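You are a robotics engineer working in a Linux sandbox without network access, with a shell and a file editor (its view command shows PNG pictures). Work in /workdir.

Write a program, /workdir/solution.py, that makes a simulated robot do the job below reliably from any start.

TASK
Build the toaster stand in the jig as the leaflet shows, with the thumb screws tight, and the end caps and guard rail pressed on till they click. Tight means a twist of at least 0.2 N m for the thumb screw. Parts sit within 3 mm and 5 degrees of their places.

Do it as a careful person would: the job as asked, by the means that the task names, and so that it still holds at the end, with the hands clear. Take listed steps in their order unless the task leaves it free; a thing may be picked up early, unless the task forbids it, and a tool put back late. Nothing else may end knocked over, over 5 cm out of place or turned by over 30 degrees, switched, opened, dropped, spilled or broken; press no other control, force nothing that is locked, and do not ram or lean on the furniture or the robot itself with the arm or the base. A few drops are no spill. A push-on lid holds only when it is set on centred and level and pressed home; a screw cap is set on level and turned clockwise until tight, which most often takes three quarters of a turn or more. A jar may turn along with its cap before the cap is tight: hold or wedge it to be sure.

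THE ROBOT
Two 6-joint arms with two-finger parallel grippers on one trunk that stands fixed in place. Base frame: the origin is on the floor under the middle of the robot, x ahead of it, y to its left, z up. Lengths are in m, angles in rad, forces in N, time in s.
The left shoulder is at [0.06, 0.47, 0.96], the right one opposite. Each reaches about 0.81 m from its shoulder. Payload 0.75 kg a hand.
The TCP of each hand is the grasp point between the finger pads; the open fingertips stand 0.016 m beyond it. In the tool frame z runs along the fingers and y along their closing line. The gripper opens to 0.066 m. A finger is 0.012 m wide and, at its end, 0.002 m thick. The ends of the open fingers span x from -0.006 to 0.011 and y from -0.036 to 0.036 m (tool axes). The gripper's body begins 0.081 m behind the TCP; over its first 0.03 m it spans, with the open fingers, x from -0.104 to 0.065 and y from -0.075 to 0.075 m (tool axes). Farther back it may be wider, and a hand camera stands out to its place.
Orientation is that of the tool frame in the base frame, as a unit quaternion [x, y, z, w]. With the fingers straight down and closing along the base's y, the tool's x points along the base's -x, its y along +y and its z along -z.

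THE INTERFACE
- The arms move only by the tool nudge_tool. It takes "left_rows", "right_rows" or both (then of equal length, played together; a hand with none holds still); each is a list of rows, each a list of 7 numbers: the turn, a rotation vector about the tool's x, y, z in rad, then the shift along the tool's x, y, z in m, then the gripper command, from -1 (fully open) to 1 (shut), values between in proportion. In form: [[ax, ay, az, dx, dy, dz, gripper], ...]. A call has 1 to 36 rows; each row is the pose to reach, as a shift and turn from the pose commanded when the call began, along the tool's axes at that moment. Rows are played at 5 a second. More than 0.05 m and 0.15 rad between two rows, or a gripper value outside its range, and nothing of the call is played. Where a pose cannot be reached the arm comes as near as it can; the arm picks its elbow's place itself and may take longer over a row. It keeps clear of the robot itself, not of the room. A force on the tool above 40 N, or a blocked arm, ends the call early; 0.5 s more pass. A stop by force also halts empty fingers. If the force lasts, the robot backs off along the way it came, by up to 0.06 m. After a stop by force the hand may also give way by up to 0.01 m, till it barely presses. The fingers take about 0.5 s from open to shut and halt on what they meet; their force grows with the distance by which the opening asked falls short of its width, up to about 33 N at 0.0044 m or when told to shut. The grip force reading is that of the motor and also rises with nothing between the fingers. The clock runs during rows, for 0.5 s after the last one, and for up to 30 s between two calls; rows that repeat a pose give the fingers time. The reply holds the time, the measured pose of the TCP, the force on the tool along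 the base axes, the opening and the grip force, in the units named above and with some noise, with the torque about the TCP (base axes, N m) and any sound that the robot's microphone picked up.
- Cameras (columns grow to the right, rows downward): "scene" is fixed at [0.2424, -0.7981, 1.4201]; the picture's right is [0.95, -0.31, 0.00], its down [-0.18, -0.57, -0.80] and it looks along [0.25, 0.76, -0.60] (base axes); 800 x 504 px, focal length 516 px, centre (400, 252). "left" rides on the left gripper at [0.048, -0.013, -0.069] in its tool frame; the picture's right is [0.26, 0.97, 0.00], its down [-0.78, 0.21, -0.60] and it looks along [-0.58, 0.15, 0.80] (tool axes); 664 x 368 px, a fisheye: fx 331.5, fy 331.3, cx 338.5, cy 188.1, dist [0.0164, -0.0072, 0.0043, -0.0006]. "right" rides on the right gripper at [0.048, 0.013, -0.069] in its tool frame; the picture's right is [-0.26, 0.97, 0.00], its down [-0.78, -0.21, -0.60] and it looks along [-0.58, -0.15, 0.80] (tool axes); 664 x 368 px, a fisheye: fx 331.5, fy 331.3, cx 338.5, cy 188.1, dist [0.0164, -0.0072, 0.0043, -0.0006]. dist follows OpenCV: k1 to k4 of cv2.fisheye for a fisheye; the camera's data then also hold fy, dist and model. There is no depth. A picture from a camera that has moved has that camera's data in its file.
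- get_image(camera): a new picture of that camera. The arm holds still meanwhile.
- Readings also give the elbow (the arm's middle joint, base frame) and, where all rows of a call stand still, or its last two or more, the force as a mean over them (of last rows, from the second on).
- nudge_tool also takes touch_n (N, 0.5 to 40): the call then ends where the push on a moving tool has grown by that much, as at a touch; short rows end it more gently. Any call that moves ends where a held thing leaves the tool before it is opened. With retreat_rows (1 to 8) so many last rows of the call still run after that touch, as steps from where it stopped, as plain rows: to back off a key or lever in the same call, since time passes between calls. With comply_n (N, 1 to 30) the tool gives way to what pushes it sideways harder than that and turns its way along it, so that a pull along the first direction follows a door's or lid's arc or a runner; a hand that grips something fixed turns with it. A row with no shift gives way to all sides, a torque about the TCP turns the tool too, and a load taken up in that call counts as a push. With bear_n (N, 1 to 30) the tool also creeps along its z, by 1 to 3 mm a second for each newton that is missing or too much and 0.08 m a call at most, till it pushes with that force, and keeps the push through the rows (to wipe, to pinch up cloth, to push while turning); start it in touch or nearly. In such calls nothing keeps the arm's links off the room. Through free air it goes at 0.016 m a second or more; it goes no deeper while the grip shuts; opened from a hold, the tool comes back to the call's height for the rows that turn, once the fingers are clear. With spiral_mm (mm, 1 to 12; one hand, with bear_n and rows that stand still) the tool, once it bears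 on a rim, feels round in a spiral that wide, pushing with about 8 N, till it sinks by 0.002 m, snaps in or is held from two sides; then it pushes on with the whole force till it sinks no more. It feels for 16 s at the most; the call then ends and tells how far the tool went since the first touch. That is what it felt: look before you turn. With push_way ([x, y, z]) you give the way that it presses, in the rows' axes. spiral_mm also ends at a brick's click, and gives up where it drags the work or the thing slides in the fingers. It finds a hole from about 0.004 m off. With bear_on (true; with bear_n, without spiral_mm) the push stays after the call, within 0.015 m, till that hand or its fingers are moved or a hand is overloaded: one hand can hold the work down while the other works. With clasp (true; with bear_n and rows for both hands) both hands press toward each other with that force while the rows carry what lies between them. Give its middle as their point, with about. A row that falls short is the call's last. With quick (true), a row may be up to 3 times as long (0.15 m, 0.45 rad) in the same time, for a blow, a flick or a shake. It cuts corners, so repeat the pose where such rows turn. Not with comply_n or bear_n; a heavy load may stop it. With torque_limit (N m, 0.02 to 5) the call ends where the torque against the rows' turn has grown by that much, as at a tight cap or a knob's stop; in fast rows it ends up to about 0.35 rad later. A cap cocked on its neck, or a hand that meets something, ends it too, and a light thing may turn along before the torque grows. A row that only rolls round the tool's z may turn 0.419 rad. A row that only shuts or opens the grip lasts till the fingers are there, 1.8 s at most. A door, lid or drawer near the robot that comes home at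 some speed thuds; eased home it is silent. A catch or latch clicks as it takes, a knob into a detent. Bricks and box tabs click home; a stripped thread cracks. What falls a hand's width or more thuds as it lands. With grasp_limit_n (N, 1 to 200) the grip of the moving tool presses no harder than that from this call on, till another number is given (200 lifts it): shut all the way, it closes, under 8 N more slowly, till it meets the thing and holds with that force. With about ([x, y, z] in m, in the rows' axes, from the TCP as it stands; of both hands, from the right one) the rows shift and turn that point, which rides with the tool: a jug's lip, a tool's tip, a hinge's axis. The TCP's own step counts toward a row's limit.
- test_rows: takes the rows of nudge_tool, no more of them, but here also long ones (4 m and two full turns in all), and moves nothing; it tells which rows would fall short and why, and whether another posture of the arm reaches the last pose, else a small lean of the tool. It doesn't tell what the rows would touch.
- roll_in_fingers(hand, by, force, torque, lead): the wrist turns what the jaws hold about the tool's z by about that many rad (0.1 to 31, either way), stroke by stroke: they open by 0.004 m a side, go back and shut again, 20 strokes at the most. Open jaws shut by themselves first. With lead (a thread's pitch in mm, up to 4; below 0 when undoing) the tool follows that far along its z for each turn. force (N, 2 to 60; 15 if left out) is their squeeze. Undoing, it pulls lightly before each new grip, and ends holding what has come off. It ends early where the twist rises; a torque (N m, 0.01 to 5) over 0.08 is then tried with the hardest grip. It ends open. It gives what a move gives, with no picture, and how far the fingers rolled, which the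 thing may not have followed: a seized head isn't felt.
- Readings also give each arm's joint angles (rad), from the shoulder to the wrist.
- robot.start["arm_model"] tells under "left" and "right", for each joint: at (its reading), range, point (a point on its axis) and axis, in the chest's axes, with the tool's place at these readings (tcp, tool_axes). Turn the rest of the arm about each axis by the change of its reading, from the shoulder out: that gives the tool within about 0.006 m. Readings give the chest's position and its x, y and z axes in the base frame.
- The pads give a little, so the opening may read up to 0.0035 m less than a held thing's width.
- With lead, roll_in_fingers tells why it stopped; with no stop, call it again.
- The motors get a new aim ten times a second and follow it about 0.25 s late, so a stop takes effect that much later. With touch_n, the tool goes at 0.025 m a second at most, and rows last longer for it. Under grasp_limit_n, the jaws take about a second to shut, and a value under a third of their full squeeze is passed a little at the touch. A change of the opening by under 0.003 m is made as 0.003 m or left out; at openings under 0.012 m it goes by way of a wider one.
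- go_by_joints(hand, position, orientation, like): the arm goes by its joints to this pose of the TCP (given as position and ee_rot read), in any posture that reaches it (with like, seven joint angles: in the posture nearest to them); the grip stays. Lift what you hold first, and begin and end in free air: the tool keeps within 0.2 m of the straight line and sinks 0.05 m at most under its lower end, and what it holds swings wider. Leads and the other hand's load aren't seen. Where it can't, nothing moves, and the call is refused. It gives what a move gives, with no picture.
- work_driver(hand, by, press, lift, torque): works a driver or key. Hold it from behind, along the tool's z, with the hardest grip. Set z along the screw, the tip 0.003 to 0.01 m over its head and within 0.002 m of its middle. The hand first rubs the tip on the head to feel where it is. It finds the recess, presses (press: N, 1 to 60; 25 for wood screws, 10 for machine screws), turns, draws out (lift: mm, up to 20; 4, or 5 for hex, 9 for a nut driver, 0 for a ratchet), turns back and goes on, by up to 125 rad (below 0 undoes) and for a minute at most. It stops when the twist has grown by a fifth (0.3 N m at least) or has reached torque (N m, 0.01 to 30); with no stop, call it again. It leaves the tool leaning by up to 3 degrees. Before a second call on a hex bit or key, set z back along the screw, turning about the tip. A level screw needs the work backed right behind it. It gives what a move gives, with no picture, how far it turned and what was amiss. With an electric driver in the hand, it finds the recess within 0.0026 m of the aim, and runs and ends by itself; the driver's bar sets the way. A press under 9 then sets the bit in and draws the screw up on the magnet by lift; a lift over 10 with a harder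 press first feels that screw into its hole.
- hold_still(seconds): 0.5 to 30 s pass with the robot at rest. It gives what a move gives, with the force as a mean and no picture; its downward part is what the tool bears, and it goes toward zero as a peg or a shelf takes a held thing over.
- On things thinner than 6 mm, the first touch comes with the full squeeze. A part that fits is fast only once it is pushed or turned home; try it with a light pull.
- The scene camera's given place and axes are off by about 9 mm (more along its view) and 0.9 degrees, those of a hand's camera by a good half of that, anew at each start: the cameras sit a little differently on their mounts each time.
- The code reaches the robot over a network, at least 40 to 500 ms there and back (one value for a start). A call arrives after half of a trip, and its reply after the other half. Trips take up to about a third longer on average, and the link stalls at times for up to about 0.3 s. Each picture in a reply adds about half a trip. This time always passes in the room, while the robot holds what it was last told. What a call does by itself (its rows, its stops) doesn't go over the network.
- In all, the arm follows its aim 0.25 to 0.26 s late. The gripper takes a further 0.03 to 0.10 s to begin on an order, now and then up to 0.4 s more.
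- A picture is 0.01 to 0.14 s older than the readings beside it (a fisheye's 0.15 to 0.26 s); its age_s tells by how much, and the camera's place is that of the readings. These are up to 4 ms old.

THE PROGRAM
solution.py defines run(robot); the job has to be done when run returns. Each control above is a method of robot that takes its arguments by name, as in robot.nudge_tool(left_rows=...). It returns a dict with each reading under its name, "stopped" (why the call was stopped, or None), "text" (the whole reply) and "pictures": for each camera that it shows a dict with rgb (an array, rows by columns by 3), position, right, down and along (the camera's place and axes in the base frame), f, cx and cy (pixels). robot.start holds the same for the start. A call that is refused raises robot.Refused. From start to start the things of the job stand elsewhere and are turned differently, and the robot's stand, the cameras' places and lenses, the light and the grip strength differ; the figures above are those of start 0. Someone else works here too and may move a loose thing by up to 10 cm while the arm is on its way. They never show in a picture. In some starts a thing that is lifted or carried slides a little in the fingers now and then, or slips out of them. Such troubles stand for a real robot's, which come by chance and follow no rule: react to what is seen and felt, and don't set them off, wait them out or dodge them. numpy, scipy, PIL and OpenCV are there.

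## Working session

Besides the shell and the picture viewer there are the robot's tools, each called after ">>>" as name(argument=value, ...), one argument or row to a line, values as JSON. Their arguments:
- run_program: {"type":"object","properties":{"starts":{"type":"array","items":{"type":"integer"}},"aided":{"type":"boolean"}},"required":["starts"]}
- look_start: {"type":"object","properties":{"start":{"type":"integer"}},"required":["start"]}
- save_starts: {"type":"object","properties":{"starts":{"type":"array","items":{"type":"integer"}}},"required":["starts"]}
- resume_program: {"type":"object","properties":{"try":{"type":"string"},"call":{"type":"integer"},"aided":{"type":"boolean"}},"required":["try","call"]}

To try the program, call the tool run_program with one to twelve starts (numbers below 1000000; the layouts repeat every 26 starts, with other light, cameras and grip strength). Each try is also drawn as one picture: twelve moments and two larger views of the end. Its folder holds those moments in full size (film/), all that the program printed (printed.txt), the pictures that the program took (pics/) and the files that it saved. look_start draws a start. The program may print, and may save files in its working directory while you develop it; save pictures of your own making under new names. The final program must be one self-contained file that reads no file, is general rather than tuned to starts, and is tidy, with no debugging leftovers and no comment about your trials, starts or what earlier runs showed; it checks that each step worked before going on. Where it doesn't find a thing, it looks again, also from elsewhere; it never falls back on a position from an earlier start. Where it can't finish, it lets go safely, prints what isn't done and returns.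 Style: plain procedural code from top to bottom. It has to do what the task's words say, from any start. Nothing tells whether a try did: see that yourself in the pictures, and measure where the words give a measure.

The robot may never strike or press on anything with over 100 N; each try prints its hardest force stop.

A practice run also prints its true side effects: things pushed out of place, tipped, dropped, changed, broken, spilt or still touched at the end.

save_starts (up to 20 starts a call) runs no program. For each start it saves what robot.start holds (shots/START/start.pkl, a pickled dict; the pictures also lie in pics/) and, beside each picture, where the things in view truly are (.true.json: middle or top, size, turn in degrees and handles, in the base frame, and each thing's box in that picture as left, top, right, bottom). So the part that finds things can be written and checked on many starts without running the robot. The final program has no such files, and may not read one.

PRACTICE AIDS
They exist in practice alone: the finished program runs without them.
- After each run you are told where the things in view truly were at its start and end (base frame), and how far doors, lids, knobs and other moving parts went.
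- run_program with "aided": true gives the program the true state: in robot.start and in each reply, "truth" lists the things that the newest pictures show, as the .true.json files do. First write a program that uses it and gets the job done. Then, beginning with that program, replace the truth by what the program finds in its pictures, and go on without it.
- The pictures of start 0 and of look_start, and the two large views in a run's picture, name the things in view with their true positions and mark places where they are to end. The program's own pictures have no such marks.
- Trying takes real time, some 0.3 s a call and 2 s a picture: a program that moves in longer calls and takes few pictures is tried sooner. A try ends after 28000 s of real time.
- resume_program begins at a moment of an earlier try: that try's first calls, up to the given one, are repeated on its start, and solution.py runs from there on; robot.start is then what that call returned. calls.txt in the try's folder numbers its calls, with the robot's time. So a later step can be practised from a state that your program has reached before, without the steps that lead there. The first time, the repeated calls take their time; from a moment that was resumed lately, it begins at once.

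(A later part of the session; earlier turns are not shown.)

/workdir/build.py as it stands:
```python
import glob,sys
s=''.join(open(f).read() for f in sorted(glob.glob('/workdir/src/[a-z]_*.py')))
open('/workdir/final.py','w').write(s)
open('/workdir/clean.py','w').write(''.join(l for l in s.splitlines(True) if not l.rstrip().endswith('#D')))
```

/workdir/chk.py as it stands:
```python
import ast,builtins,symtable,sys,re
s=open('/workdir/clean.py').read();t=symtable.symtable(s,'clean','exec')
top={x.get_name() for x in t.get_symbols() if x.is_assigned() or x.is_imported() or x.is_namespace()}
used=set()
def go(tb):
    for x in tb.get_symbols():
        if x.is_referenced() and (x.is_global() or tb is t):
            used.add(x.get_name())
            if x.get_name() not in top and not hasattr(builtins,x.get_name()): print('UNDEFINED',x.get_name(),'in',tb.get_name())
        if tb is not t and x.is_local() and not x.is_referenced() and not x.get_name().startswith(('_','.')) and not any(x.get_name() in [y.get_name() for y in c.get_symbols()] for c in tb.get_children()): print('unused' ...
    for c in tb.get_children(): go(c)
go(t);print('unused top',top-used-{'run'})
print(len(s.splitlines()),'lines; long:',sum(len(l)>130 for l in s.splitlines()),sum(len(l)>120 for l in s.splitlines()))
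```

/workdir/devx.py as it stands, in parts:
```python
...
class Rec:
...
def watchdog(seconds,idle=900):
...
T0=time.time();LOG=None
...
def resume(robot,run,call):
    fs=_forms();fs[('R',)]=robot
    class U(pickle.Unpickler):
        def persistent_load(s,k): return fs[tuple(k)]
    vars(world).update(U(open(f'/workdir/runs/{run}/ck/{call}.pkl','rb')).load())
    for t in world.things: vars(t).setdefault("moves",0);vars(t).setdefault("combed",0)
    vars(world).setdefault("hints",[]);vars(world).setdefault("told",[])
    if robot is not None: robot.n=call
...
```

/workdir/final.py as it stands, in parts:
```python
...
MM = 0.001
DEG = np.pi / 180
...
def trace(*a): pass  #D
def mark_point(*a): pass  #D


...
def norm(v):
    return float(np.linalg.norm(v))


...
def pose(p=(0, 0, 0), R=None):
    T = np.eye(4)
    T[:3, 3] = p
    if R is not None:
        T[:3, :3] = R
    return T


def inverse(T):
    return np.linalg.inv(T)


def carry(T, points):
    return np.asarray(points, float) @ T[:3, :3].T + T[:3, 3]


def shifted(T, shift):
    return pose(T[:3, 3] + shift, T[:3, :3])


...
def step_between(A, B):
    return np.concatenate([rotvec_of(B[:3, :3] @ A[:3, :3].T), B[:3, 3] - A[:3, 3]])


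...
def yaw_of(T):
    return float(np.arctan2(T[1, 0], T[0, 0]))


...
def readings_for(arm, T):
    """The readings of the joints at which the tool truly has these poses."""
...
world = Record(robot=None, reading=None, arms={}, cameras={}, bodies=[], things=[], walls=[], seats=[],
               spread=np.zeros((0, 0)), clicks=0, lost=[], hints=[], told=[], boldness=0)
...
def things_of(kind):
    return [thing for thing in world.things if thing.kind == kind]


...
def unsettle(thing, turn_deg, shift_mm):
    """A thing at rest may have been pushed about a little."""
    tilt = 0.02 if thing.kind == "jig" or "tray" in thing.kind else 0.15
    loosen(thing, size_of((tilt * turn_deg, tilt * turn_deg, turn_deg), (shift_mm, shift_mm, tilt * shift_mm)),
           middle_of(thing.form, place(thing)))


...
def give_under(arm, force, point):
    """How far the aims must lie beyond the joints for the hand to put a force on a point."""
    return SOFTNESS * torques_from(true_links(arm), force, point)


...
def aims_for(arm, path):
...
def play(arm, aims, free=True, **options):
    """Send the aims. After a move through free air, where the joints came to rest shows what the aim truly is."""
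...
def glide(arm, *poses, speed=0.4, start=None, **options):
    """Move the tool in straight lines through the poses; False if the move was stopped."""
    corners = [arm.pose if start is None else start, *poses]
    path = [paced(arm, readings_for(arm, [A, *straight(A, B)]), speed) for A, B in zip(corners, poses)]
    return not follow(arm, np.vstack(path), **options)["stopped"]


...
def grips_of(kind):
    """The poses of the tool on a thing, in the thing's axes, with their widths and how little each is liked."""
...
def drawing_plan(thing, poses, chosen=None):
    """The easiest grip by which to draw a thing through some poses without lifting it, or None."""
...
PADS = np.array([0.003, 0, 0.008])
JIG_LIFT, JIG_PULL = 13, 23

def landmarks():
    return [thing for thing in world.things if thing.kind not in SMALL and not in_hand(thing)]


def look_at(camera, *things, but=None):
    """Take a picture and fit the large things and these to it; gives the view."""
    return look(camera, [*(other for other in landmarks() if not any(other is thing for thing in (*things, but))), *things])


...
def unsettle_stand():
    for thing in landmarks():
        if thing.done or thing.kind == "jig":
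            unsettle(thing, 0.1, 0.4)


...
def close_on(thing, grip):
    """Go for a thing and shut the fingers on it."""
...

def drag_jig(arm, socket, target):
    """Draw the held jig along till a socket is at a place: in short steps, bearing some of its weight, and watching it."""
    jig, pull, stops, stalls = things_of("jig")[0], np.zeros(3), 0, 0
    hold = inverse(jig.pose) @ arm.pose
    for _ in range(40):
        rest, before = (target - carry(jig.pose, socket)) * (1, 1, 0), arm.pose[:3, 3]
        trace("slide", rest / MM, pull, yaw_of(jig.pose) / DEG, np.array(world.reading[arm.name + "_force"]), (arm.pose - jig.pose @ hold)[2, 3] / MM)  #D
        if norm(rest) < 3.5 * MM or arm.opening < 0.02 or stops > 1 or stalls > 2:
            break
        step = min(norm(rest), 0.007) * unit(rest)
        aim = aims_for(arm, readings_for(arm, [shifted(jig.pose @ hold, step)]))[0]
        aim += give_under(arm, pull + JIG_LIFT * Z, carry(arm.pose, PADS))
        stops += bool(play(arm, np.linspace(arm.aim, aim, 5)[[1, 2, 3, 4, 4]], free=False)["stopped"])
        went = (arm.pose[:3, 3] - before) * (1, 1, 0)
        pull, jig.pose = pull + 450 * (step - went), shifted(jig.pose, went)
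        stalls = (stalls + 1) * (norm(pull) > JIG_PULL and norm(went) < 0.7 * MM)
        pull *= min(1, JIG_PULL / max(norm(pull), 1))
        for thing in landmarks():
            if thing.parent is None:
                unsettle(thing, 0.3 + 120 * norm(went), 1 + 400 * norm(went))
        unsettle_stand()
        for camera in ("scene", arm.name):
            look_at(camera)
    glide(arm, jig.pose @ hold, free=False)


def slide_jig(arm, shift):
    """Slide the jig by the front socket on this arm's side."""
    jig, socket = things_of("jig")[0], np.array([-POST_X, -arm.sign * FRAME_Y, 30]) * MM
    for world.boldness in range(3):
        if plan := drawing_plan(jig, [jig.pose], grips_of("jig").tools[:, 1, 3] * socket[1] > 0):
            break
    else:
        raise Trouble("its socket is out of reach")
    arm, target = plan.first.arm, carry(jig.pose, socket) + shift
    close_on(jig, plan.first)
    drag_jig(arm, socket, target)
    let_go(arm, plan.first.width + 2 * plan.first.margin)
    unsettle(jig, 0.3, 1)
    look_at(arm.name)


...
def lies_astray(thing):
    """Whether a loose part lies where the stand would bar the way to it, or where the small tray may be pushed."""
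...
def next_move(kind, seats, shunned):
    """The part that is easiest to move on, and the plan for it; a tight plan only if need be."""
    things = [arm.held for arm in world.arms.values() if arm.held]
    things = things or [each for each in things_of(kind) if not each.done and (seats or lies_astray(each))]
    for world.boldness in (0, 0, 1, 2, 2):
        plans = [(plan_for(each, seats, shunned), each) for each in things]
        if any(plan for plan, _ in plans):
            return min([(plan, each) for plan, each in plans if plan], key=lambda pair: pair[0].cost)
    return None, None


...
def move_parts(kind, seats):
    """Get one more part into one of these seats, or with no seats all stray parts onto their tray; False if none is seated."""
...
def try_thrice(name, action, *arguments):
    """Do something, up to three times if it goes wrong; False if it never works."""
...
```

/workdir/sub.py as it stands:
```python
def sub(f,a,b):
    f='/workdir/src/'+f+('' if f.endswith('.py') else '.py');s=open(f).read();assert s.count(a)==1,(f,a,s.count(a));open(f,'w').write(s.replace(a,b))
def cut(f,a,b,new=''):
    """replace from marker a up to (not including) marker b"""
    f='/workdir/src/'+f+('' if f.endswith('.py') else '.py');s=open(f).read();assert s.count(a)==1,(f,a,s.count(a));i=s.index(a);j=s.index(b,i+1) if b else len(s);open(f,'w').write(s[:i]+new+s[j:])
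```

```bash
cd /workdir && grep -v "bring\|view" runs/041_start149/log.txt | cut -c1-150; cat runs/041_start149/printed.txt
```

```text
448 0/1 CK screw
448 3/4 PLAN screw 23 direct 1.22 r t21 az148 m9 [ 0 10 24] -> r t21 az63 m9 [ 0 10 24]  0
450 10/4 before screw 23 (0.76 121) 
452 12/4 before screw 23 (0.76 141) 
455 14/4 shut 24.0 of 25.2
456 16/4 lifted 24.0
457 17/5 held 0.72 154.0 [-0.0 -0.0 -0.0 -0.0 0.0 0.0] op 24.0
457 17/5 CK screw
457 20/8 PLAN screw 23 direct 1.03 r t21 az150 m5 [ 0  9 23] -> r t26 az67 m9 [ 0  9 23]  0
459 27/8 held 0.79 149.0 [0.0 4.7 0.2 -0.3 -0.2 0.7] op 24.0
465 33/8 put down (0.77 94) 
465 33/8 CK screw
465 36/11 PLAN screw 23 direct 3.58 r t39 az62 m9 [ 0  8 15] -> r t41 az5 m9 [ 0  8 15]  0
468 43/12 before screw 23 (0.84 81) 
470 44/12 before screw 23 (0.84 99) 
473 49/12 shut 24.0 of 25.2
474 51/12 lifted 24.0
475 52/12 held 0.82 114.0 [0.0 -0.0 0.0 0.0 -0.0 -0.0] op 24.0
475 52/12 CK screw
475 55/15 PLAN screw 23 direct 2.98 r t41 az63 m5 [ 0  9 15] -> r t42 az-8 m9 [ 0  9 15]  0
479 72/15 held 0.80 114.0 [-0.2 -0.7 0.7 0.7 -0.1 -0.3] op 24.0
484 78/16 put down (0.79 69) 
484 78/16 CK screw
484 80/18 PLAN screw 23 direct 4.99 r t41 az4 m9 [ 0  8 15] -> r t41 az9 m9 [ 0  8 15]  0
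486 84/18 before screw 23 (0.73 90) 
488 85/19 before screw 23 (0.67 91) 
491 88/19 shut 24.3 of 25.2
492 90/19 lifted 24.3
493 91/19 held 0.80 117.0 [0.0 -0.0 -0.0 0.1 -0.1 -0.0] op 24.3
493 91/19 CK screw
493 95/22 PLAN screw 23 direct 4.68 r t40 az6 m5 [ 0 10 15] -> r t41 az19 m9 [ 0 10 15]  0
495 100/23 held 0.80 116.0 [0.6 0.4 -1.2 -0.1 -0.4 1.5] op 24.3
500 108/23 put down (0.83 66) 
500 108/23 CK screw
500 111/26 PLAN screw 23 direct 7.60 r t38 az42 m9 [ 0 10 20] -> r t41 az-2 m9 [ 0 10 20]  0
503 118/26 before screw 23 (0.77 130) 
506 121/26 before screw 23 (0.77 143) 
508 123/26 shut 24.0 of 25.2
509 125/26 lifted 24.0
510 126/27 held 0.81 156.0 [0.0 0.0 -0.0 0.1 0.1 0.1] op 24.0
510 126/27 CK screw
510 129/30 PLAN screw 23 direct 6.98 r t40 az45 m5 [ 0  9 21] -> r t40 az-11 m9 [ 0  9 21]  0
512 136/30 held 0.72 157.0 [0.2 -1.1 0.1 -0.4 -0.2 -0.3] op 24.0
517 142/30 put down (0.80 101) 
517 142/30 CK screw
517 145/33 PLAN screw 23 direct 9.03 r t39 az-20 m9 [ 0  8 15] -> r t41 az-17 m9 [ 0  8 15]  0
520 153/33 before screw 23 (0.74 90) 
522 155/33 before screw 23 (0.80 100) 
524 156/33 shut 24.0 of 25.2
525 158/33 lifted 24.0
526 159/34 held far 0.75 111.0 [2.2 3.8 0.5 -0.3 2.0 -8.1]
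526 159/34 held 0.67 116.0 [-0.0 0.0 -0.0 0.1 0.0 0.0] op 24.0
526 159/34 CK screw
526 162/37 PLAN screw 23 direct 8.69 r t39 az-20 m5 [-1  9 16] -> r t45 az6 m9 [-1  9 16]  0
528 169/37 held far 0.74 117.0 [-1.3 1.1 -1.0 -0.1 0.2 -0.5]
528 169/37 held 0.72 116.0 [0.2 -3.6 0.2 -1.1 -0.6 1.5] op 24.0
533 175/38 put down (0.85 90) 
533 175/38 CK screw
533 178/41 PLAN screw 23 direct 11.46 r t50 az-1 m9 [ 0  7 13] -> r t51 az51 m9 [ 0  7 13]  0
535 182/41 before screw 23 (0.70 114) 
537 184/41 before screw 23 (0.77 95) 
539 186/41 shut 24.0 of 25.2
540 188/41 lifted 24.0
541 189/41 held 0.85 107.0 [-0.0 -0.0 -0.0 0.0 0.0 -0.1] op 24.0
541 189/42 CK screw
541 192/45 PLAN screw 23 direct 10.66 r t51 az-3 m5 [ 0  7 14] -> r t53 az-7 m9 [ 0  7 14]  0
543 198/45 held 0.80 109.0 [-0.3 -1.4 0.6 0.1 -0.1 -0.4] op 24.0
548 204/45 put down (0.69 101) 
548 204/45 CK screw
548 207/48 PLAN screw 23 direct 14.79 r t38 az-3 m9 [ 0  8 15] -> r t41 az12 m9 [ 0  8 15]  0
550 210/48 before screw 23 (0.81 90) 
552 212/48 before screw 23 (0.81 91) 
554 215/48 shut 24.0 of 25.2
555 217/48 lifted 24.0
556 218/49 held far 0.79 111.0 [1.2 4.3 1.1 -0.5 0.9 -8.1]
556 218/49 held 0.71 116.0 [-0.0 -0.0 0.0 -0.1 -0.0 0.1] op 24.0
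556 218/49 CK screw
556 221/52 PLAN screw 23 direct 12.85 r t40 az-10 m5 [ 0  7 17] -> r t46 az-20 m9 [ 0  7 17]  0
558 226/52 held 0.72 97.0 [0.4 -4.5 -0.3 -0.3 -0.6 0.4] op 24.0
563 233/52 put down (0.85 75) 
563 233/52 CK screw
563 236/55 PLAN screw 23 direct 15.19 r t51 az-15 m9 [ 0  7 13] -> r t51 az-30 m9 [ 0  7 13]  0
565 239/55 before screw 23 (0.69 112) 
567 241/55 before screw 23 (0.77 93) 
569 243/55 shut 24.0 of 25.2
570 245/55 lifted 24.0
571 246/56 held 0.85 107.0 [0.0 0.0 -0.0 0.0 0.0 -0.1] op 24.0
571 246/56 CK screw
571 249/59 PLAN screw 23 direct 14.74 r t52 az-15 m5 [ 0  8 14] -> r t53 az-26 m9 [ 0  8 14]  0
573 254/59 held 0.81 107.0 [0.6 -2.0 -0.4 -0.3 -0.6 0.2] op 24.0
578 261/59 put down (0.69 97) 
578 261/59 CK screw
578 264/62 PLAN screw 23 direct 18.92 r t47 az-38 m9 [ 0  7 13] -> r t51 az-4 m9 [ 0  7 13]  0
580 267/62 before screw 23 (0.61 103) 
582 269/62 before screw 23 (0.73 88) 
586 279/62 shut 24.0 of 25.2
587 281/62 lifted 24.0
588 282/62 held 0.76 106.0 [-0.0 -0.0 -0.0 -0.0 0.1 0.0] op 24.0
588 283/62 CK screw
588 285/65 PLAN screw 23 direct 16.74 r t48 az-39 m5 [ 0  6 15] -> r t52 az-10 m9 [ 0  6 15]  0
590 290/65 held 0.82 106.0 [0.3 -0.2 -0.5 1.0 0.1 -2.1] op 24.0
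595 298/66 put down (0.69 96) 
595 298/66 CK screw
595 300/68 PLAN screw 23 direct 19.16 r t45 az-14 m9 [ 0 10 20] -> r t41 az42 m9 [ 0 10 20]  0
598 308/68 before screw 23 (0.79 111) 
600 310/68 before screw 23 (0.75 143) 
602 312/68 shut 24.0 of 25.2
603 314/68 lifted 24.0
604 315/69 held 0.74 152.0 [0.0 -0.0 0.0 -0.0 -0.0 0.0] op 24.0
604 315/69 CK screw
604 318/72 PLAN screw 23 direct 18.72 r t42 az-17 m5 [ 0 11 20] -> r t44 az4 m9 [ 0 11 20]  0
606 323/72 held 0.74 150.0 [0.7 3.1 0.4 -0.1 -0.2 0.6] op 24.0
612 331/73 put down (0.80 120) 
612 331/73 CK screw
612 333/75 PLAN screw 23 direct 20.93 r t41 az3 m9 [ 0  8 15] -> r t41 az22 m9 [ 0  8 15]  0
615 342/75 before screw 23 (0.79 90) 
617 344/76 before screw 23 (0.82 100) 
620 347/76 shut 24.0 of 25.2
621 348/76 lifted 24.0
622 349/76 held 0.76 116.0 [-0.0 -0.0 0.0 0.1 -0.0 0.0] op 24.0
622 350/76 CK screw
622 352/79 PLAN screw 23 direct 20.61 r t40 az5 m5 [ 0  9 15] -> r t42 az10 m9 [ 0  9 15]  0
624 357/79 held 0.76 114.0 [-0.0 -0.7 -0.1 -0.2 -0.4 0.6] op 24.0
629 363/79 put down (0.74 72) 
629 363/79 CK screw
629 366/82 PLAN screw 23 direct 23.13 r t43 az24 m9 [ 0  8 15] -> r t41 az9 m9 [ 0  8 15]  0
631 370/82 before screw 23 (0.79 90) 
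633 371/82 before screw 23 (0.79 100) 
635 373/82 shut 24.0 of 25.2
636 375/82 lifted 24.0
637 376/82 held 0.79 116.0 [-0.0 -0.0 -0.0 0.0 0.0 0.1] op 24.0
637 376/82 CK screw
637 379/85 PLAN screw 23 direct 22.70 r t41 az23 m5 [-1  9 15] -> r t41 az3 m9 [-1  9 15]  0
639 384/86 held 0.80 96.0 [0.0 -0.3 -0.2 0.2 -0.5 0.7] op 24.0
644 390/86 put down (0.76 94) 
644 390/86 CK screw
644 392/89 PLAN screw 23 direct 25.18 r t40 az3 m9 [ 0  8 15] -> r t41 az1 m9 [ 0  8 15]  0
646 395/89 before screw 23 (0.77 80) 
648 397/89 before screw 23 (0.75 108) 
650 400/89 shut 24.0 of 25.2
651 402/89 lifted 24.0
652 403/89 held 0.85 116.0 [0.0 0.0 -0.0 0.0 0.0 -0.0] op 24.0
652 403/89 CK screw
652 406/92 PLAN screw 23 direct 24.72 r t40 az2 m5 [ 0  9 16] -> r t45 az12 m9 [ 0  9 16]  0
654 411/92 held 0.75 114.0 [0.3 -3.8 0.5 -0.7 -0.6 0.6] op 24.0
659 416/93 put down (0.85 61) 
659 416/93 CK screw
659 419/95 PLAN screw 23 direct 26.93 r t44 az14 m9 [ 0  8 15] -> r t41 az-6 m9 [ 0  8 15]  0
661 422/96 before screw 23 (0.76 89) 
663 424/96 before screw 23 (0.79 90) 
665 426/96 shut 24.0 of 25.2
666 428/96 lifted 24.0
667 429/96 held 0.74 113.0 [-0.0 -0.0 0.0 0.1 0.0 -0.0] op 24.0
667 429/96 CK screw
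667 432/99 PLAN screw 23 direct 26.77 r t40 az16 m5 [-1  9 15] -> r t45 az-39 m9 [-1  9 15]  0
669 439/99 held far 0.74 116.0 [0.3 0.1 0.8 0.7 0.2 -5.4]
669 439/99 held 0.70 115.0 [0.2 -4.6 -0.0 -1.2 -0.7 1.0] op 24.0
674 445/100 put down (0.79 92) 
674 445/100 CK screw
674 448/102 PLAN screw 23 direct 29.76 r t40 az-45 m9 [ 0  8 15] -> r t41 az60 m9 [ 0  8 15]  0
676 451/103 before screw 23 (0.75 90) 
678 453/103 before screw 23 (0.75 91) 
680 457/103 shut 24.0 of 25.2
681 459/103 lifted 24.0
682 460/103 held 0.80 116.0 [-0.0 0.0 0.0 0.1 0.0 -0.1] op 24.0
682 460/103 CK screw
682 463/106 PLAN screw 23 direct 28.71 r t40 az-37 m5 [-1  9 14] -> r t44 az3 m9 [-1  9 14]  0
684 470/106 held 0.74 118.0 [-0.1 -3.2 0.3 0.6 -0.3 0.3] op 24.0
689 476/107 put down (0.81 89) 
689 476/107 CK screw
689 479/109 PLAN screw 23 direct 31.32 r t51 az15 m9 [ 0  7 13] -> r t51 az-20 m9 [ 0  7 13]  0
691 482/110 before screw 23 (0.75 111) 
693 484/110 before screw 23 (0.76 95) 
695 486/110 shut 24.0 of 25.2
696 487/110 lifted 24.0
697 488/110 held 0.85 107.0 [-0.0 -0.0 0.0 -0.1 -0.0 -0.1] op 24.0
697 488/110 CK screw
697 491/113 PLAN screw 23 direct 30.65 r t52 az17 m5 [ 0  8 14] -> r t53 az-2 m9 [ 0  8 14]  0
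699 497/113 held 0.82 108.0 [-0.0 -2.0 0.5 0.1 -0.5 0.6] op 24.0
705 504/114 put down (0.63 103) 
705 504/114 CK screw
705 507/116 PLAN screw 23 direct 34.46 r t38 az-11 m9 [ 0  8 15] -> r t41 az-7 m9 [ 0  8 15]  0
707 511/117 before screw 23 (0.70 87) 
709 512/117 before screw 23 (0.75 94) 
711 515/117 shut 24.0 of 25.2
712 518/117 lifted 24.0
713 519/117 held far 0.70 126.0 [3.8 17.0 5.1 -2.3 0.6 3.0]
713 519/117 held 0.71 116.0 [-0.0 0.0 -0.0 0.2 0.0 0.0] op 24.0
713 519/117 CK screw
713 522/120 PLAN screw 23 direct 33.00 r t37 az-8 m5 [-1 10 16] -> r t44 az48 m9 [-1 10 16]  0
717 540/120 held far 0.73 114.0 [2.0 -0.3 2.1 0.1 0.9 -2.9]
717 540/120 held 0.71 113.0 [-0.2 -2.5 0.8 -0.8 -0.6 0.3] op 24.0
722 545/121 put down (0.76 107) 
722 545/121 CK screw
722 548/123 PLAN screw 23 direct 35.43 r t26 az47 m9 [ 0  9 16] -> r t31 az74 m9 [ 0  9 16]  0
724 551/123 before screw 23 (0.73 99) 
726 553/123 before screw 23 (0.67 106) 
729 557/124 shut 24.0 of 25.2
730 559/124 lifted 24.0
731 560/124 held far 0.80 117.0 [-9.7 7.3 1.7 -0.2 -0.6 4.9]
731 560/124 held 0.63 113.0 [-0.0 -0.0 -0.0 0.1 -0.0 0.0] op 24.0
733 563/125 held far 0.81 140.0 [-8.4 8.1 1.9 -0.8 -0.6 3.0]
733 563/125 held 0.61 145.0 [-0.0 -0.0 -0.0 0.1 -0.0 0.1] op 24.0
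733 563/125 CK screw
733 566/127 PLAN screw 23 direct 35.06 r t24 az44 m5 [-1 10 15] -> r t48 az-9 m9 [-1 10 15]  0
737 582/128 held 0.77 96.0 [1.6 -16.8 -2.6 -0.9 -1.1 2.4] op 24.0
742 587/128 put down (0.82 77) 
742 587/128 CK screw
742 587/128 PLAN none
742 587/128 excess 73.3 [-0.3 0.2 -0.0]
745 593/129 before jig 5 (0.82 414) 
747 595/129 before jig 5 (0.85 388) 
749 597/129 shut 27.5 of 28.0
749 597/129 slide [-54.6 -59.6 -0.0] [0.0 0.0 0.0] -0.44 [-0.2 -2.8 4.6] 0.00
750 601/129 !! nudge_tool stopped in row 5 (right hand): the force on the tool passed its limit at 40 N (the readings are from after the stop); the co
752 603/129 slide [-52.0 -60.6 -0.0] [-0.9 -2.9 0.0] -0.71 [4.0 1.6 -1.1] 0.14
753 606/129 !! nudge_tool stopped in row 5 (right hand): the force on the tool passed its limit at 40 N (the readings are from after the stop); the co
755 608/130 slide [-52.2 -60.7 -0.0] [-3.0 -5.3 0.0] -0.76 [2.8 0.4 -2.2] 0.00
759 616/130 excess 73.5 [-1.0 0.3 -0.0]
761 618/130 before jig 5 (0.84 441) 
764 621/130 before jig 5 (0.84 391) 
766 623/130 shut 27.5 of 28.0
766 623/130 slide [-55.7 -58.9 -0.0] [0.0 0.0 0.0] -0.80 [-10.3 -0.5 7.6] 0.00
767 626/130 !! nudge_tool stopped in row 5 (right hand): the force on the tool passed its limit at 40 N (the readings are from after the stop); the co
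769 628/131 slide [-55.1 -58.6 -0.0] [-1.8 -2.4 0.0] -0.73 [3.5 0.7 -2.8] 0.05
770 631/131 !! nudge_tool stopped in row 5 (right hand): the force on the tool passed its limit at 40 N (the readings are from after the stop); the co
772 634/131 slide [-53.7 -59.4 -0.0] [-3.5 -4.9 0.0] -0.97 [1.3 -0.3 -1.0] -0.01
776 642/131 excess 72.9 [-2.3 0.4 -0.0]
778 644/131 before jig 5 (0.83 432) 
781 647/132 before jig 5 (0.85 388) 
783 649/132 shut 27.5 of 28.0
783 649/132 slide [-55.4 -58.1 -0.0] [0.0 0.0 0.0] -1.11 [-13.8 -0.8 7.0] 0.00
784 652/132 !! nudge_tool stopped in row 5 (right hand): the force on the tool passed its limit at 40 N (the readings are from after the stop); the co
786 654/132 slide [-55.1 -57.8 -0.0] [-1.7 -2.4 0.0] -0.98 [4.4 1.3 -1.8] -0.26
787 657/132 !! nudge_tool stopped in row 5 (right hand): the force on the tool passed its limit at 40 N (the readings are from after the stop); the co
789 660/132 slide [-54.1 -58.5 -0.0] [-3.6 -4.8 0.0] -1.19 [3.1 0.4 -1.0] -0.14
793 669/133 CK slid
793 669/133 jig [646.5 -138.1 740.1] -1.28
793 669/133 frame tray [560.0 -501.2 740.9] -0.40
793 669/133 shelf tray [569.2 173.8 740.7] -0.21
793 669/133 small tray [405.9 -126.9 740.6] -0.34
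793 669/133 CK put_jig_back
793 669/133 from home [3.0 -0.3 0.0] -1.28
```

```bash
cd /workdir && cat > solution.py <<'E'
exec(open('/workdir/final.py').read());exec(open('/workdir/devx.py').read())
def run(robot):
    watchdog(900);resume(Rec(robot),'039_start149',448)
    jig=things_of('jig')[0];jig.home=jig.pose.copy();world.boldness=0
    plan=drawing_plan(jig,[jig.pose],grips_of("jig").tools[:,1,3]<0);arm=plan.first.arm
    close_on(jig,plan.first);T0=arm.pose.copy();hold=inverse(jig.pose)@arm.pose
    def go(name,pulls,steps=None):
        base=shifted(T0,(arm.pose[:3,3]-T0[:3,3])*(1,1,0));b=arm.pose[:3,3].copy()
        steps=np.zeros((len(pulls),3)) if steps is None else np.array(steps)*MM
        aims=aims_for(arm,readings_for(arm,[shifted(base,s) for s in steps]))+[give_under(arm,np.array(p,float),carry(arm.pose,PADS)) for p in pulls]
        rows=np.vstack([np.linspace(a,b_,4)[1:] for a,b_ in zip([arm.aim,*aims],aims)]+[aims[-1]])
        r=play(arm,rows,free=False)
        trace(name,'went',(arm.pose[:3,3]-b)/MM,'F',np.array(r['right_force']),'T',np.array(r['right_wrist_torque']),'turn',step_between(T0,arm.pose)[:3]/DEG,'z',(arm.pose-T0)[2,3]/MM,bool(r['stopped']))
    for lift in (0,4,8,12,15):
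        go('y20 lift %d'%lift,[(0,-20,lift)],[(0,-5,0)])
    go('relax',[(0,0,0)])
    for a in (3,5,7):
        for k in range(2):
            go('zig %d'%a,[(-a,-19,0),(a,-19,0)]*2,[(-4,-5,0),(4,-5,0)]*2)
    go('relax',[(0,0,0)])
E
```

```text
(no output)
```

>>> resume_program(
  try="039_start149",
  call=448,
)

```text
start 149: the program ran to its end; ended at 1070 s after 21 calls; force stops 0; side effects: ts jig is still touched; picture: runs/042_start149/film.png
truly, at the start (base frame, m): assembly jig middle [0.653, -0.14, 0.764], turned -90.0 degrees; side frame middle [0.565, -0.501, 0.851], turned 90.0 degrees; side frame middle [0.565, -0.566, 0.851], turned 90.0 degrees; cross brace middle [0.567, -0.359, 0.764], turned 0.0 degrees; cross brace middle [0.566, -0.403, 0.764], turned 0.0 degrees; cross brace middle [0.566, -0.447, 0.764], turned 0.0 degrees; steel shelf middle [0.573, 0.172, 0.77], turned 0.0 degrees; utensil hook middle [0.47, -0.03, 0.784], turned -90.0 degrees; utensil hook middle [0.469, -0.08, 0.784], turned -90.0 degrees; utensil hook middle [0.469, -0.13, 0.784], turned -90.0 degrees; utensil hook middle [0.446, -0.171, 0.754], turned 9.0 degrees; utensil hook middle [0.473, -0.31, 0.749], turned 73.0 degrees; guard rail middle [0.573, 0.315, 0.781], turned 0.0 degrees; thumb screw middle [0.413, 0.024, 0.77], turned -90.0 degrees; end cap middle [0.411, -0.161, 0.758], turned -90.0 degrees; thumb screw middle [0.488, 0.008, 0.758], turned 12.0 degrees
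truly, at the end (base frame, m): assembly jig middle [0.65, -0.158, 0.764], turned -88.0 degrees; side frame middle [0.646, -0.028, 0.854], turned -88.0 degrees; side frame middle [0.654, -0.288, 0.854], turned 92.0 degrees; cross brace middle [0.591, -0.16, 0.809], turned 92.0 degrees; cross brace middle [0.651, -0.157, 0.809], turned 92.0 degrees; cross brace middle [0.711, -0.156, 0.809], turned 92.0 degrees; steel shelf middle [0.644, -0.158, 0.931], turned -88.0 degrees; utensil hook middle [0.47, -0.03, 0.784], turned -90.0 degrees; utensil hook middle [0.469, -0.08, 0.784], turned -90.0 degrees; utensil hook middle [0.469, -0.13, 0.784], turned -90.0 degrees; utensil hook middle [0.446, -0.171, 0.754], turned 9.0 degrees; utensil hook middle [0.442, 0.013, 0.777], turned -19.0 degrees; guard rail middle [0.573, 0.315, 0.781], turned 0.0 degrees; thumb screw middle [0.413, 0.024, 0.77], turned -90.0 degrees; end cap middle [0.411, -0.161, 0.758], turned -90.0 degrees; thumb screw middle [0.488, 0.008, 0.758], turned 12.0 degrees
```

```bash
cd /workdir && grep "went\|!!" runs/042_start149/log.txt | cut -c1-150; cat runs/042_start149/printed.txt
```

```text
457 13/1 y20 lift 0 went [-0.4 -1.2 0.1] F [0.5 20.0 1.6] T [0.5 -0.1 -0.3] turn [-0.4 0.1 0.1] z 0.07 False
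458 15/1 y20 lift 4 went [-0.2 -0.0 0.1] F [1.7 19.3 0.0] T [-0.1 -0.2 -0.5] turn [-0.4 0.1 0.2] z 0.18 False
459 17/1 y20 lift 8 went [-0.1 0.1 0.2] F [6.9 17.6 -4.7] T [-0.4 -0.0 -0.1] turn [-0.3 0.1 0.2] z 0.36 False
460 19/1 y20 lift 12 went [0.8 -5.0 0.3] F [3.3 15.2 -8.7] T [-0.3 -0.0 0.2] turn [-0.3 -0.3 0.1] z 0.68 False
461 22/1 y20 lift 15 went [5.4 -13.5 1.4] F [-7.6 11.9 -12.1] T [-0.2 -0.0 0.2] turn [-0.5 -1.2 -0.4] z 2.09 False
462 24/1 relax went [0.6 0.3 -0.8] F [-9.4 0.7 3.9] T [-0.2 -0.2 -0.2] turn [-0.1 -0.6 0.4] z 1.27 False
463 30/1 zig 3 went [-0.7 -2.6 0.1] F [-23.8 10.3 14.0] T [-0.1 -0.0 -0.1] turn [-1.0 -0.2 1.7] z 1.36 False
464 35/1 zig 3 went [0.0 -1.4 0.3] F [-15.5 12.4 11.7] T [-0.2 0.1 0.1] turn [-1.3 -0.2 1.8] z 1.70 False
465 41/1 zig 5 went [-0.4 -1.0 -0.0] F [-28.5 11.5 14.3] T [-0.0 -0.1 -0.2] turn [-1.3 0.0 1.7] z 1.69 False
466 46/1 zig 5 went [-0.4 -0.9 -0.1] F [-25.7 11.4 13.8] T [0.0 0.0 -0.1] turn [-1.3 -0.1 1.5] z 1.58 False
467 53/1 zig 7 went [-1.6 -1.5 -0.2] F [-33.6 9.4 15.0] T [0.0 -0.1 -0.3] turn [-1.3 0.2 1.7] z 1.35 False
468 59/1 zig 7 went [-1.6 -1.4 -0.1] F [-33.2 9.4 16.9] T [-0.1 -0.1 -0.2] turn [-1.2 0.2 1.5] z 1.23 False
469 62/1 relax went [-0.4 0.8 0.0] F [11.6 -1.3 0.2] T [0.1 0.4 0.9] turn [0.4 -0.3 0.5] z 1.25 False
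```

```bash
cd /workdir && python - <<'E'
exec(open('sub.py').read())
cut('l_hands','def drag_jig(arm, socket, target):','def slide_jig(arm, shift):','''def drag_jig(arm, socket, target, way):
    """Draw the held jig along a way till a socket is abreast of a place, in short steps and watching it.

    The hand bears as much of the jig's weight as it can without lifting it or being stopped by force.
    """
    jig, pull, lift, stops, stalls = things_of("jig")[0], np.zeros(3), 0.0, 0, 0
    hold = inverse(jig.pose) @ arm.pose
    for _ in range(40):
        rest, before = (target - carry(jig.pose, socket)) @ way, arm.pose[:3, 3]
        trace("slide", (target - carry(jig.pose, socket)) / MM, pull, lift, yaw_of(jig.pose) / DEG, np.array(world.reading[arm.name + "_force"]), (arm.pose - jig.pose @ hold)[2, 3] / MM)  #D
        if abs(rest) < 3 * MM or arm.opening < 0.02 or stops > 1 or stalls > 2:
            break
        step = np.clip(rest, -0.007, 0.007) * way
        aim = aims_for(arm, readings_for(arm, [shifted(jig.pose @ hold, step)]))[0]
        aim += give_under(arm, pull + lift * Z, carry(arm.pose, PADS))
        reply = play(arm, np.linspace(arm.aim, aim, 5)[[1, 2, 3, 4, 4]], free=False)
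        went, rise = (arm.pose[:3, 3] - before) * (1, 1, 0), (arm.pose - jig.pose @ hold)[2, 3]
        pull, jig.pose = pull + 450 * (step - went), shifted(jig.pose, went)
        stops, stalls = stops + bool(reply["stopped"]), (stalls + 1) * (norm(pull) > JIG_PULL and norm(went) < 0.7 * MM)
        pull *= min(1, JIG_PULL / max(norm(pull), 1))
        lift += -8 if reply["stopped"] else min(4, 0.4 * (31 - norm(reply[arm.name + "_force"])), (2 * MM - rise) / MM)
        lift = np.clip(lift, 0, JIG_LIFT)
        for thing in landmarks():
            if thing.parent is None:
                unsettle(thing, 0.3 + 120 * norm(went), 1 + 400 * norm(went))
        unsettle_stand()
        for camera in ("scene", arm.name):
            look_at(camera)
    glide(arm, jig.pose @ hold, free=False)


''')
sub('l_hands','JIG_LIFT, JIG_PULL = 13, 23','JIG_LIFT, JIG_PULL = 18, 23')
sub('l_hands','''    drag_jig(arm, socket, target)
''','''    for way in (Y, X):
        drag_jig(arm, socket, target, way)
''')
sub('l_hands','''"""Slide the jig by the front socket on this arm's side."""''','''"""Slide the jig by the front socket on this arm's side; sideways and ahead in turn, which takes less force."""''')
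sub('z_job','''(seats or lies_astray(each))]''','''(seats or lies_astray(each) and each.moves < 2)]''')
E
python build.py; python chk.py | grep -v '^unused '; cat > solution.py <<'E'
exec(open('/workdir/final.py').read());exec(open('/workdir/devx.py').read())
def run(robot):
    watchdog(1800);resume(Rec(robot),'039_start149',448)
    jig=things_of('jig')[0];jig.home=jig.pose.copy()
    move_parts('screw',[])
    try_thrice("jig", bring_within_reach)
    mark_point('slid')
    for t in world.things:
        if 'tray' in t.kind or t is jig: trace('POS',t.kind,t.pose[:3,3]/MM,yaw_of(t.pose)/DEG)
    try_thrice("jig", put_jig_back)
    for t in world.things:
        if 'tray' in t.kind or t is jig: trace('POS',t.kind,t.pose[:3,3]/MM,yaw_of(t.pose)/DEG)
E
```

```text
3516 lines; long: 32 102
```

>>> resume_program(
  try="039_start149",
  call=448,
)

```text
start 149: the program ran to its end; ended at 1237 s after 184 calls; force stops 1, the hardest at 40 N; side effects: none; picture: runs/043_start149/film.png
truly, at the start (base frame, m): assembly jig middle [0.653, -0.14, 0.764], turned -90.0 degrees; side frame middle [0.565, -0.501, 0.851], turned 90.0 degrees; side frame middle [0.565, -0.566, 0.851], turned 90.0 degrees; cross brace middle [0.567, -0.359, 0.764], turned 0.0 degrees; cross brace middle [0.566, -0.403, 0.764], turned 0.0 degrees; cross brace middle [0.566, -0.447, 0.764], turned 0.0 degrees; steel shelf middle [0.573, 0.172, 0.77], turned 0.0 degrees; utensil hook middle [0.47, -0.03, 0.784], turned -90.0 degrees; utensil hook middle [0.469, -0.08, 0.784], turned -90.0 degrees; utensil hook middle [0.469, -0.13, 0.784], turned -90.0 degrees; utensil hook middle [0.446, -0.171, 0.754], turned 9.0 degrees; utensil hook middle [0.473, -0.31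, 0.749], turned 73.0 degrees; guard rail middle [0.573, 0.315, 0.781], turned 0.0 degrees; thumb screw middle [0.413, 0.024, 0.77], turned -90.0 degrees; end cap middle [0.411, -0.161, 0.758], turned -90.0 degrees; thumb screw middle [0.488, 0.008, 0.758], turned 12.0 degrees
truly, at the end (base frame, m): assembly jig middle [0.632, -0.17, 0.764], turned -92.0 degrees; side frame middle [0.637, -0.04, 0.854], turned -92.0 degrees; side frame middle [0.627, -0.3, 0.854], turned 88.0 degrees; cross brace middle [0.573, -0.168, 0.809], turned 88.0 degrees; cross brace middle [0.632, -0.17, 0.809], turned 88.0 degrees; cross brace middle [0.692, -0.172, 0.809], turned 88.0 degrees; steel shelf middle [0.626, -0.17, 0.931], turned -92.0 degrees; utensil hook middle [0.466, -0.029, 0.784], turned -94.0 degrees; utensil hook middle [0.462, -0.079, 0.784], turned -94.0 degrees; utensil hook middle [0.459, -0.129, 0.784], turned -94.0 degrees; utensil hook middle [0.434, -0.168, 0.754], turned 6.0 degrees; utensil hook middle [0.441, 0.016, 0.777], turned -22.0 degrees; guard rail middle [0.573, 0.315, 0.781], turned 0.0 degrees; thumb screw middle [0.413, 0.028, 0.77], turned -94.0 degrees; end cap middle [0.4, -0.157, 0.758], turned -94.0 degrees; thumb screw middle [0.487, 0.007, 0.758], turned 7.0 degrees
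```

```bash
cd /workdir && grep "slide\|!!\|POS\|excess\|home\|TROUB" runs/043_start149/log.txt | cut -c1-110; cat runs/043_start149/printed.txt
```

```text
480 60/14 excess 73.5 [-0.3 0.0 0.0]
489 74/15 slide [-55.4 -59.2 -0.0] [0.0 0.0 0.0] 0.00 -0.40 [-13.5 -1.5 7.1] 0.00
492 80/15 slide [-55.2 -58.9 -0.0] [0.0 -3.0 0.0] 1.92 -0.32 [12.5 5.4 -4.3] -0.19
495 86/15 slide [-55.0 -58.6 -0.1] [0.1 -6.1 0.0] 3.83 -0.29 [10.7 8.3 -13.7] -0.06
498 92/16 slide [-55.1 -58.5 -0.1] [0.1 -9.2 0.0] 5.80 -0.26 [8.6 11.7 -15.9] -0.08
501 99/16 slide [-54.9 -58.2 -0.1] [0.2 -12.2 0.0] 7.68 -0.21 [4.5 13.8 -17.3] -0.00
504 104/16 slide [-54.7 -57.8 -0.1] [0.3 -15.1 0.0] 8.15 -0.19 [15.4 14.4 -21.1] 0.03
507 110/17 slide [-54.7 -56.5 -0.1] [0.4 -17.6 0.0] 7.64 -0.10 [18.5 15.7 -21.3] -0.07
510 116/17 slide [-54.7 -55.4 -0.1] [0.4 -20.2 0.0] 9.96 0.02 [12.0 17.7 -13.2] -0.31
513 123/18 slide [-54.4 -51.9 -0.2] [0.5 -21.8 0.0] 12.0 0.34 [2.5 18.8 -9.2] -0.12
516 130/18 slide [-57.2 -39.7 -0.1] [-0.7 -19.2 0.0] 13.7 1.93 [-10.4 14.0 -9.0] 0.28
519 137/18 slide [-60.1 -29.5 -0.2] [-2.0 -17.6 0.0] 14.4 3.07 [-11.7 15.7 -11.5] 0.91
522 145/19 slide [-60.3 -22.4 -0.3] [-2.2 -17.2 0.0] 14.9 3.59 [-14.0 13.4 -11.3] 1.33
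525 153/19 slide [-61.1 -14.6 -0.3] [-2.6 -16.9 0.0] 15.3 4.29 [-14.0 14.2 -11.5] 1.47
528 161/20 slide [-61.8 -8.3 -0.3] [-3.0 -17.3 0.0] 15.1 4.80 [-14.5 14.0 -13.0] 1.97
531 170/20 slide [-62.2 -0.3 -0.3] [-3.3 -16.7 0.0] 15.1 5.44 [-13.5 13.1 -11.4] 1.99
532 173/20 slide [-62.2 -0.3 -0.3] [0.0 0.0 0.0] 0.00 5.44 [-11.6 0.7 8.0] 0.00
535 179/20 slide [-62.0 -0.5 -0.2] [-2.8 0.1 0.0] 0.17 5.34 [26.9 0.6 -14.5] 0.60
538 186/21 slide [-60.4 -1.2 -0.2] [-5.1 -0.2 0.0] 1.11 5.03 [25.4 2.2 -13.1] 0.59
541 194/21 slide [-56.0 -1.7 -0.2] [-6.4 -0.5 0.0] 2.24 4.30 [17.9 4.4 -11.9] 0.85
544 203/21 slide [-51.5 -2.3 -0.1] [-7.4 -0.7 0.0] 2.73 3.66 [25.8 2.2 -14.7] 0.92
547 211/22 slide [-46.4 -3.1 -0.1] [-8.2 -1.1 0.0] 2.62 2.86 [27.6 3.0 -14.4] 1.08
550 220/22 slide [-40.4 -4.3 -0.1] [-8.6 -1.5 0.0] 2.39 1.87 [28.4 2.6 -13.6] 1.14
553 228/22 slide [-34.4 -5.4 -0.0] [-9.0 -2.0 0.0] 2.46 0.93 [27.6 3.0 -13.4] 1.23
556 237/23 slide [-27.8 -6.5 0.0] [-9.1 -2.5 0.0] 2.58 -0.13 [27.6 3.4 -13.0] 1.35
559 248/23 slide [-22.0 -6.9 0.0] [-9.6 -2.7 0.0] 3.08 -1.02 [24.5 5.5 -12.5] 1.49
562 262/23 slide [-16.4 -7.7 0.0] [-10.1 -3.1 0.0] 2.76 -1.96 [28.8 4.9 -12.6] 1.62
565 277/24 slide [-11.1 -8.3 0.0] [-10.8 -3.4 0.0] 2.23 -2.77 [30.1 3.8 -11.1] 1.59
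568 293/24 slide [-4.8 -9.0 0.0] [-11.1 -3.8 0.0] 1.91 -3.70 [28.8 5.4 -12.4] 1.78
571 307/24 slide [-0.5 -9.5 0.0] [-11.3 -4.0 0.0] 1.48 -4.40 [29.5 6.4 -10.8] 1.81
575 314/25 excess 9.51 [-44.5 -56.8 -0.0]
575 314/25 POS jig [605.0 -195.2 740.1] -4.49
575 314/25 POS frame tray [563.6 -540.7 740.5] -0.28
575 314/25 POS shelf tray [569.5 174.4 740.6] -0.35
575 314/25 POS small tray [396.2 -124.4 740.6] -4.21
575 314/25 from home [44.5 56.8 0.0] -4.49
582 324/25 slide [25.2 37.4 0.1] [0.0 0.0 0.0] 0.00 -4.00 [-5.3 -2.2 3.1] 0.00
585 330/25 slide [26.0 36.6 0.1] [-0.2 3.0 0.0] 2.04 -4.16 [-12.4 -9.0 11.0] -0.58
588 337/26 slide [26.2 36.4 0.0] [-0.3 6.1 0.0] 4.60 -4.25 [-14.7 -12.3 7.9] -0.69
591 343/26 slide [26.3 36.4 0.0] [-0.4 9.2 0.0] 7.55 -4.26 [-18.1 -10.1 7.8] -0.92
594 350/27 slide [26.4 36.4 -0.0] [-0.4 12.3 0.0] 10.3 -4.26 [-17.2 -14.4 1.3] -0.80
597 358/27 slide [25.7 34.7 -0.0] [-0.7 14.8 0.0] 12.0 -4.31 [-12.6 -16.2 -17.0] -0.43
600 367/27 slide [25.6 18.9 -0.5] [-0.7 11.1 0.0] 12.3 -5.54 [-14.3 -13.5 -6.9] 0.85
603 377/28 slide [25.6 9.1 -0.8] [-0.8 9.9 0.0] 12.6 -6.45 [-15.1 -16.1 -8.5] 1.22
606 386/28 slide [25.7 2.8 -0.6] [-0.9 9.9 0.0] 14.7 -7.18 [-15.4 -17.4 -6.0] 0.66
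607 389/28 slide [25.7 2.8 -0.6] [0.0 0.0 0.0] 0.00 -7.18 [0.1 -1.7 0.5] 0.00
610 395/29 slide [25.6 3.3 -0.5] [2.8 0.1 0.0] 0.00 -7.25 [-26.3 -10.8 17.1] 0.16
613 403/29 slide [25.4 3.1 -0.4] [5.8 0.0 0.0] 0.00 -7.22 [-32.8 -11.9 19.2] 0.28
614 407/29 !! nudge_tool stopped in row 4 (right hand): the force on the tool passed its limit at 40 N (the re
616 410/29 slide [25.6 2.9 -0.4] [9.0 -0.1 0.0] 0.00 -7.28 [-4.3 -0.9 5.1] 0.37
619 419/30 slide [20.9 4.8 -0.4] [9.9 0.9 0.0] 1.07 -6.46 [-25.7 -9.1 7.7] 0.47
622 428/30 slide [15.5 6.4 -0.5] [10.6 1.7 0.0] 2.28 -5.60 [-25.9 -9.7 4.2] 0.44
625 436/31 slide [8.7 8.9 -0.5] [10.7 2.8 0.0] 3.63 -4.41 [-22.8 -9.4 -1.9] 0.66
628 444/31 slide [-1.9 14.3 -0.6] [9.1 5.3 0.0] 4.39 -2.51 [-17.4 -9.5 -6.3] 1.05
632 451/31 from home [21.0 33.9 -0.0] -2.37
632 451/31 POS jig [628.5 -172.3 740.9] -2.37
632 451/31 POS frame tray [562.7 -540.5 740.4] -0.31
632 451/31 POS shelf tray [569.0 172.9 740.5] -0.46
632 451/31 POS small tray [396.8 -123.0 740.8] -4.35
```

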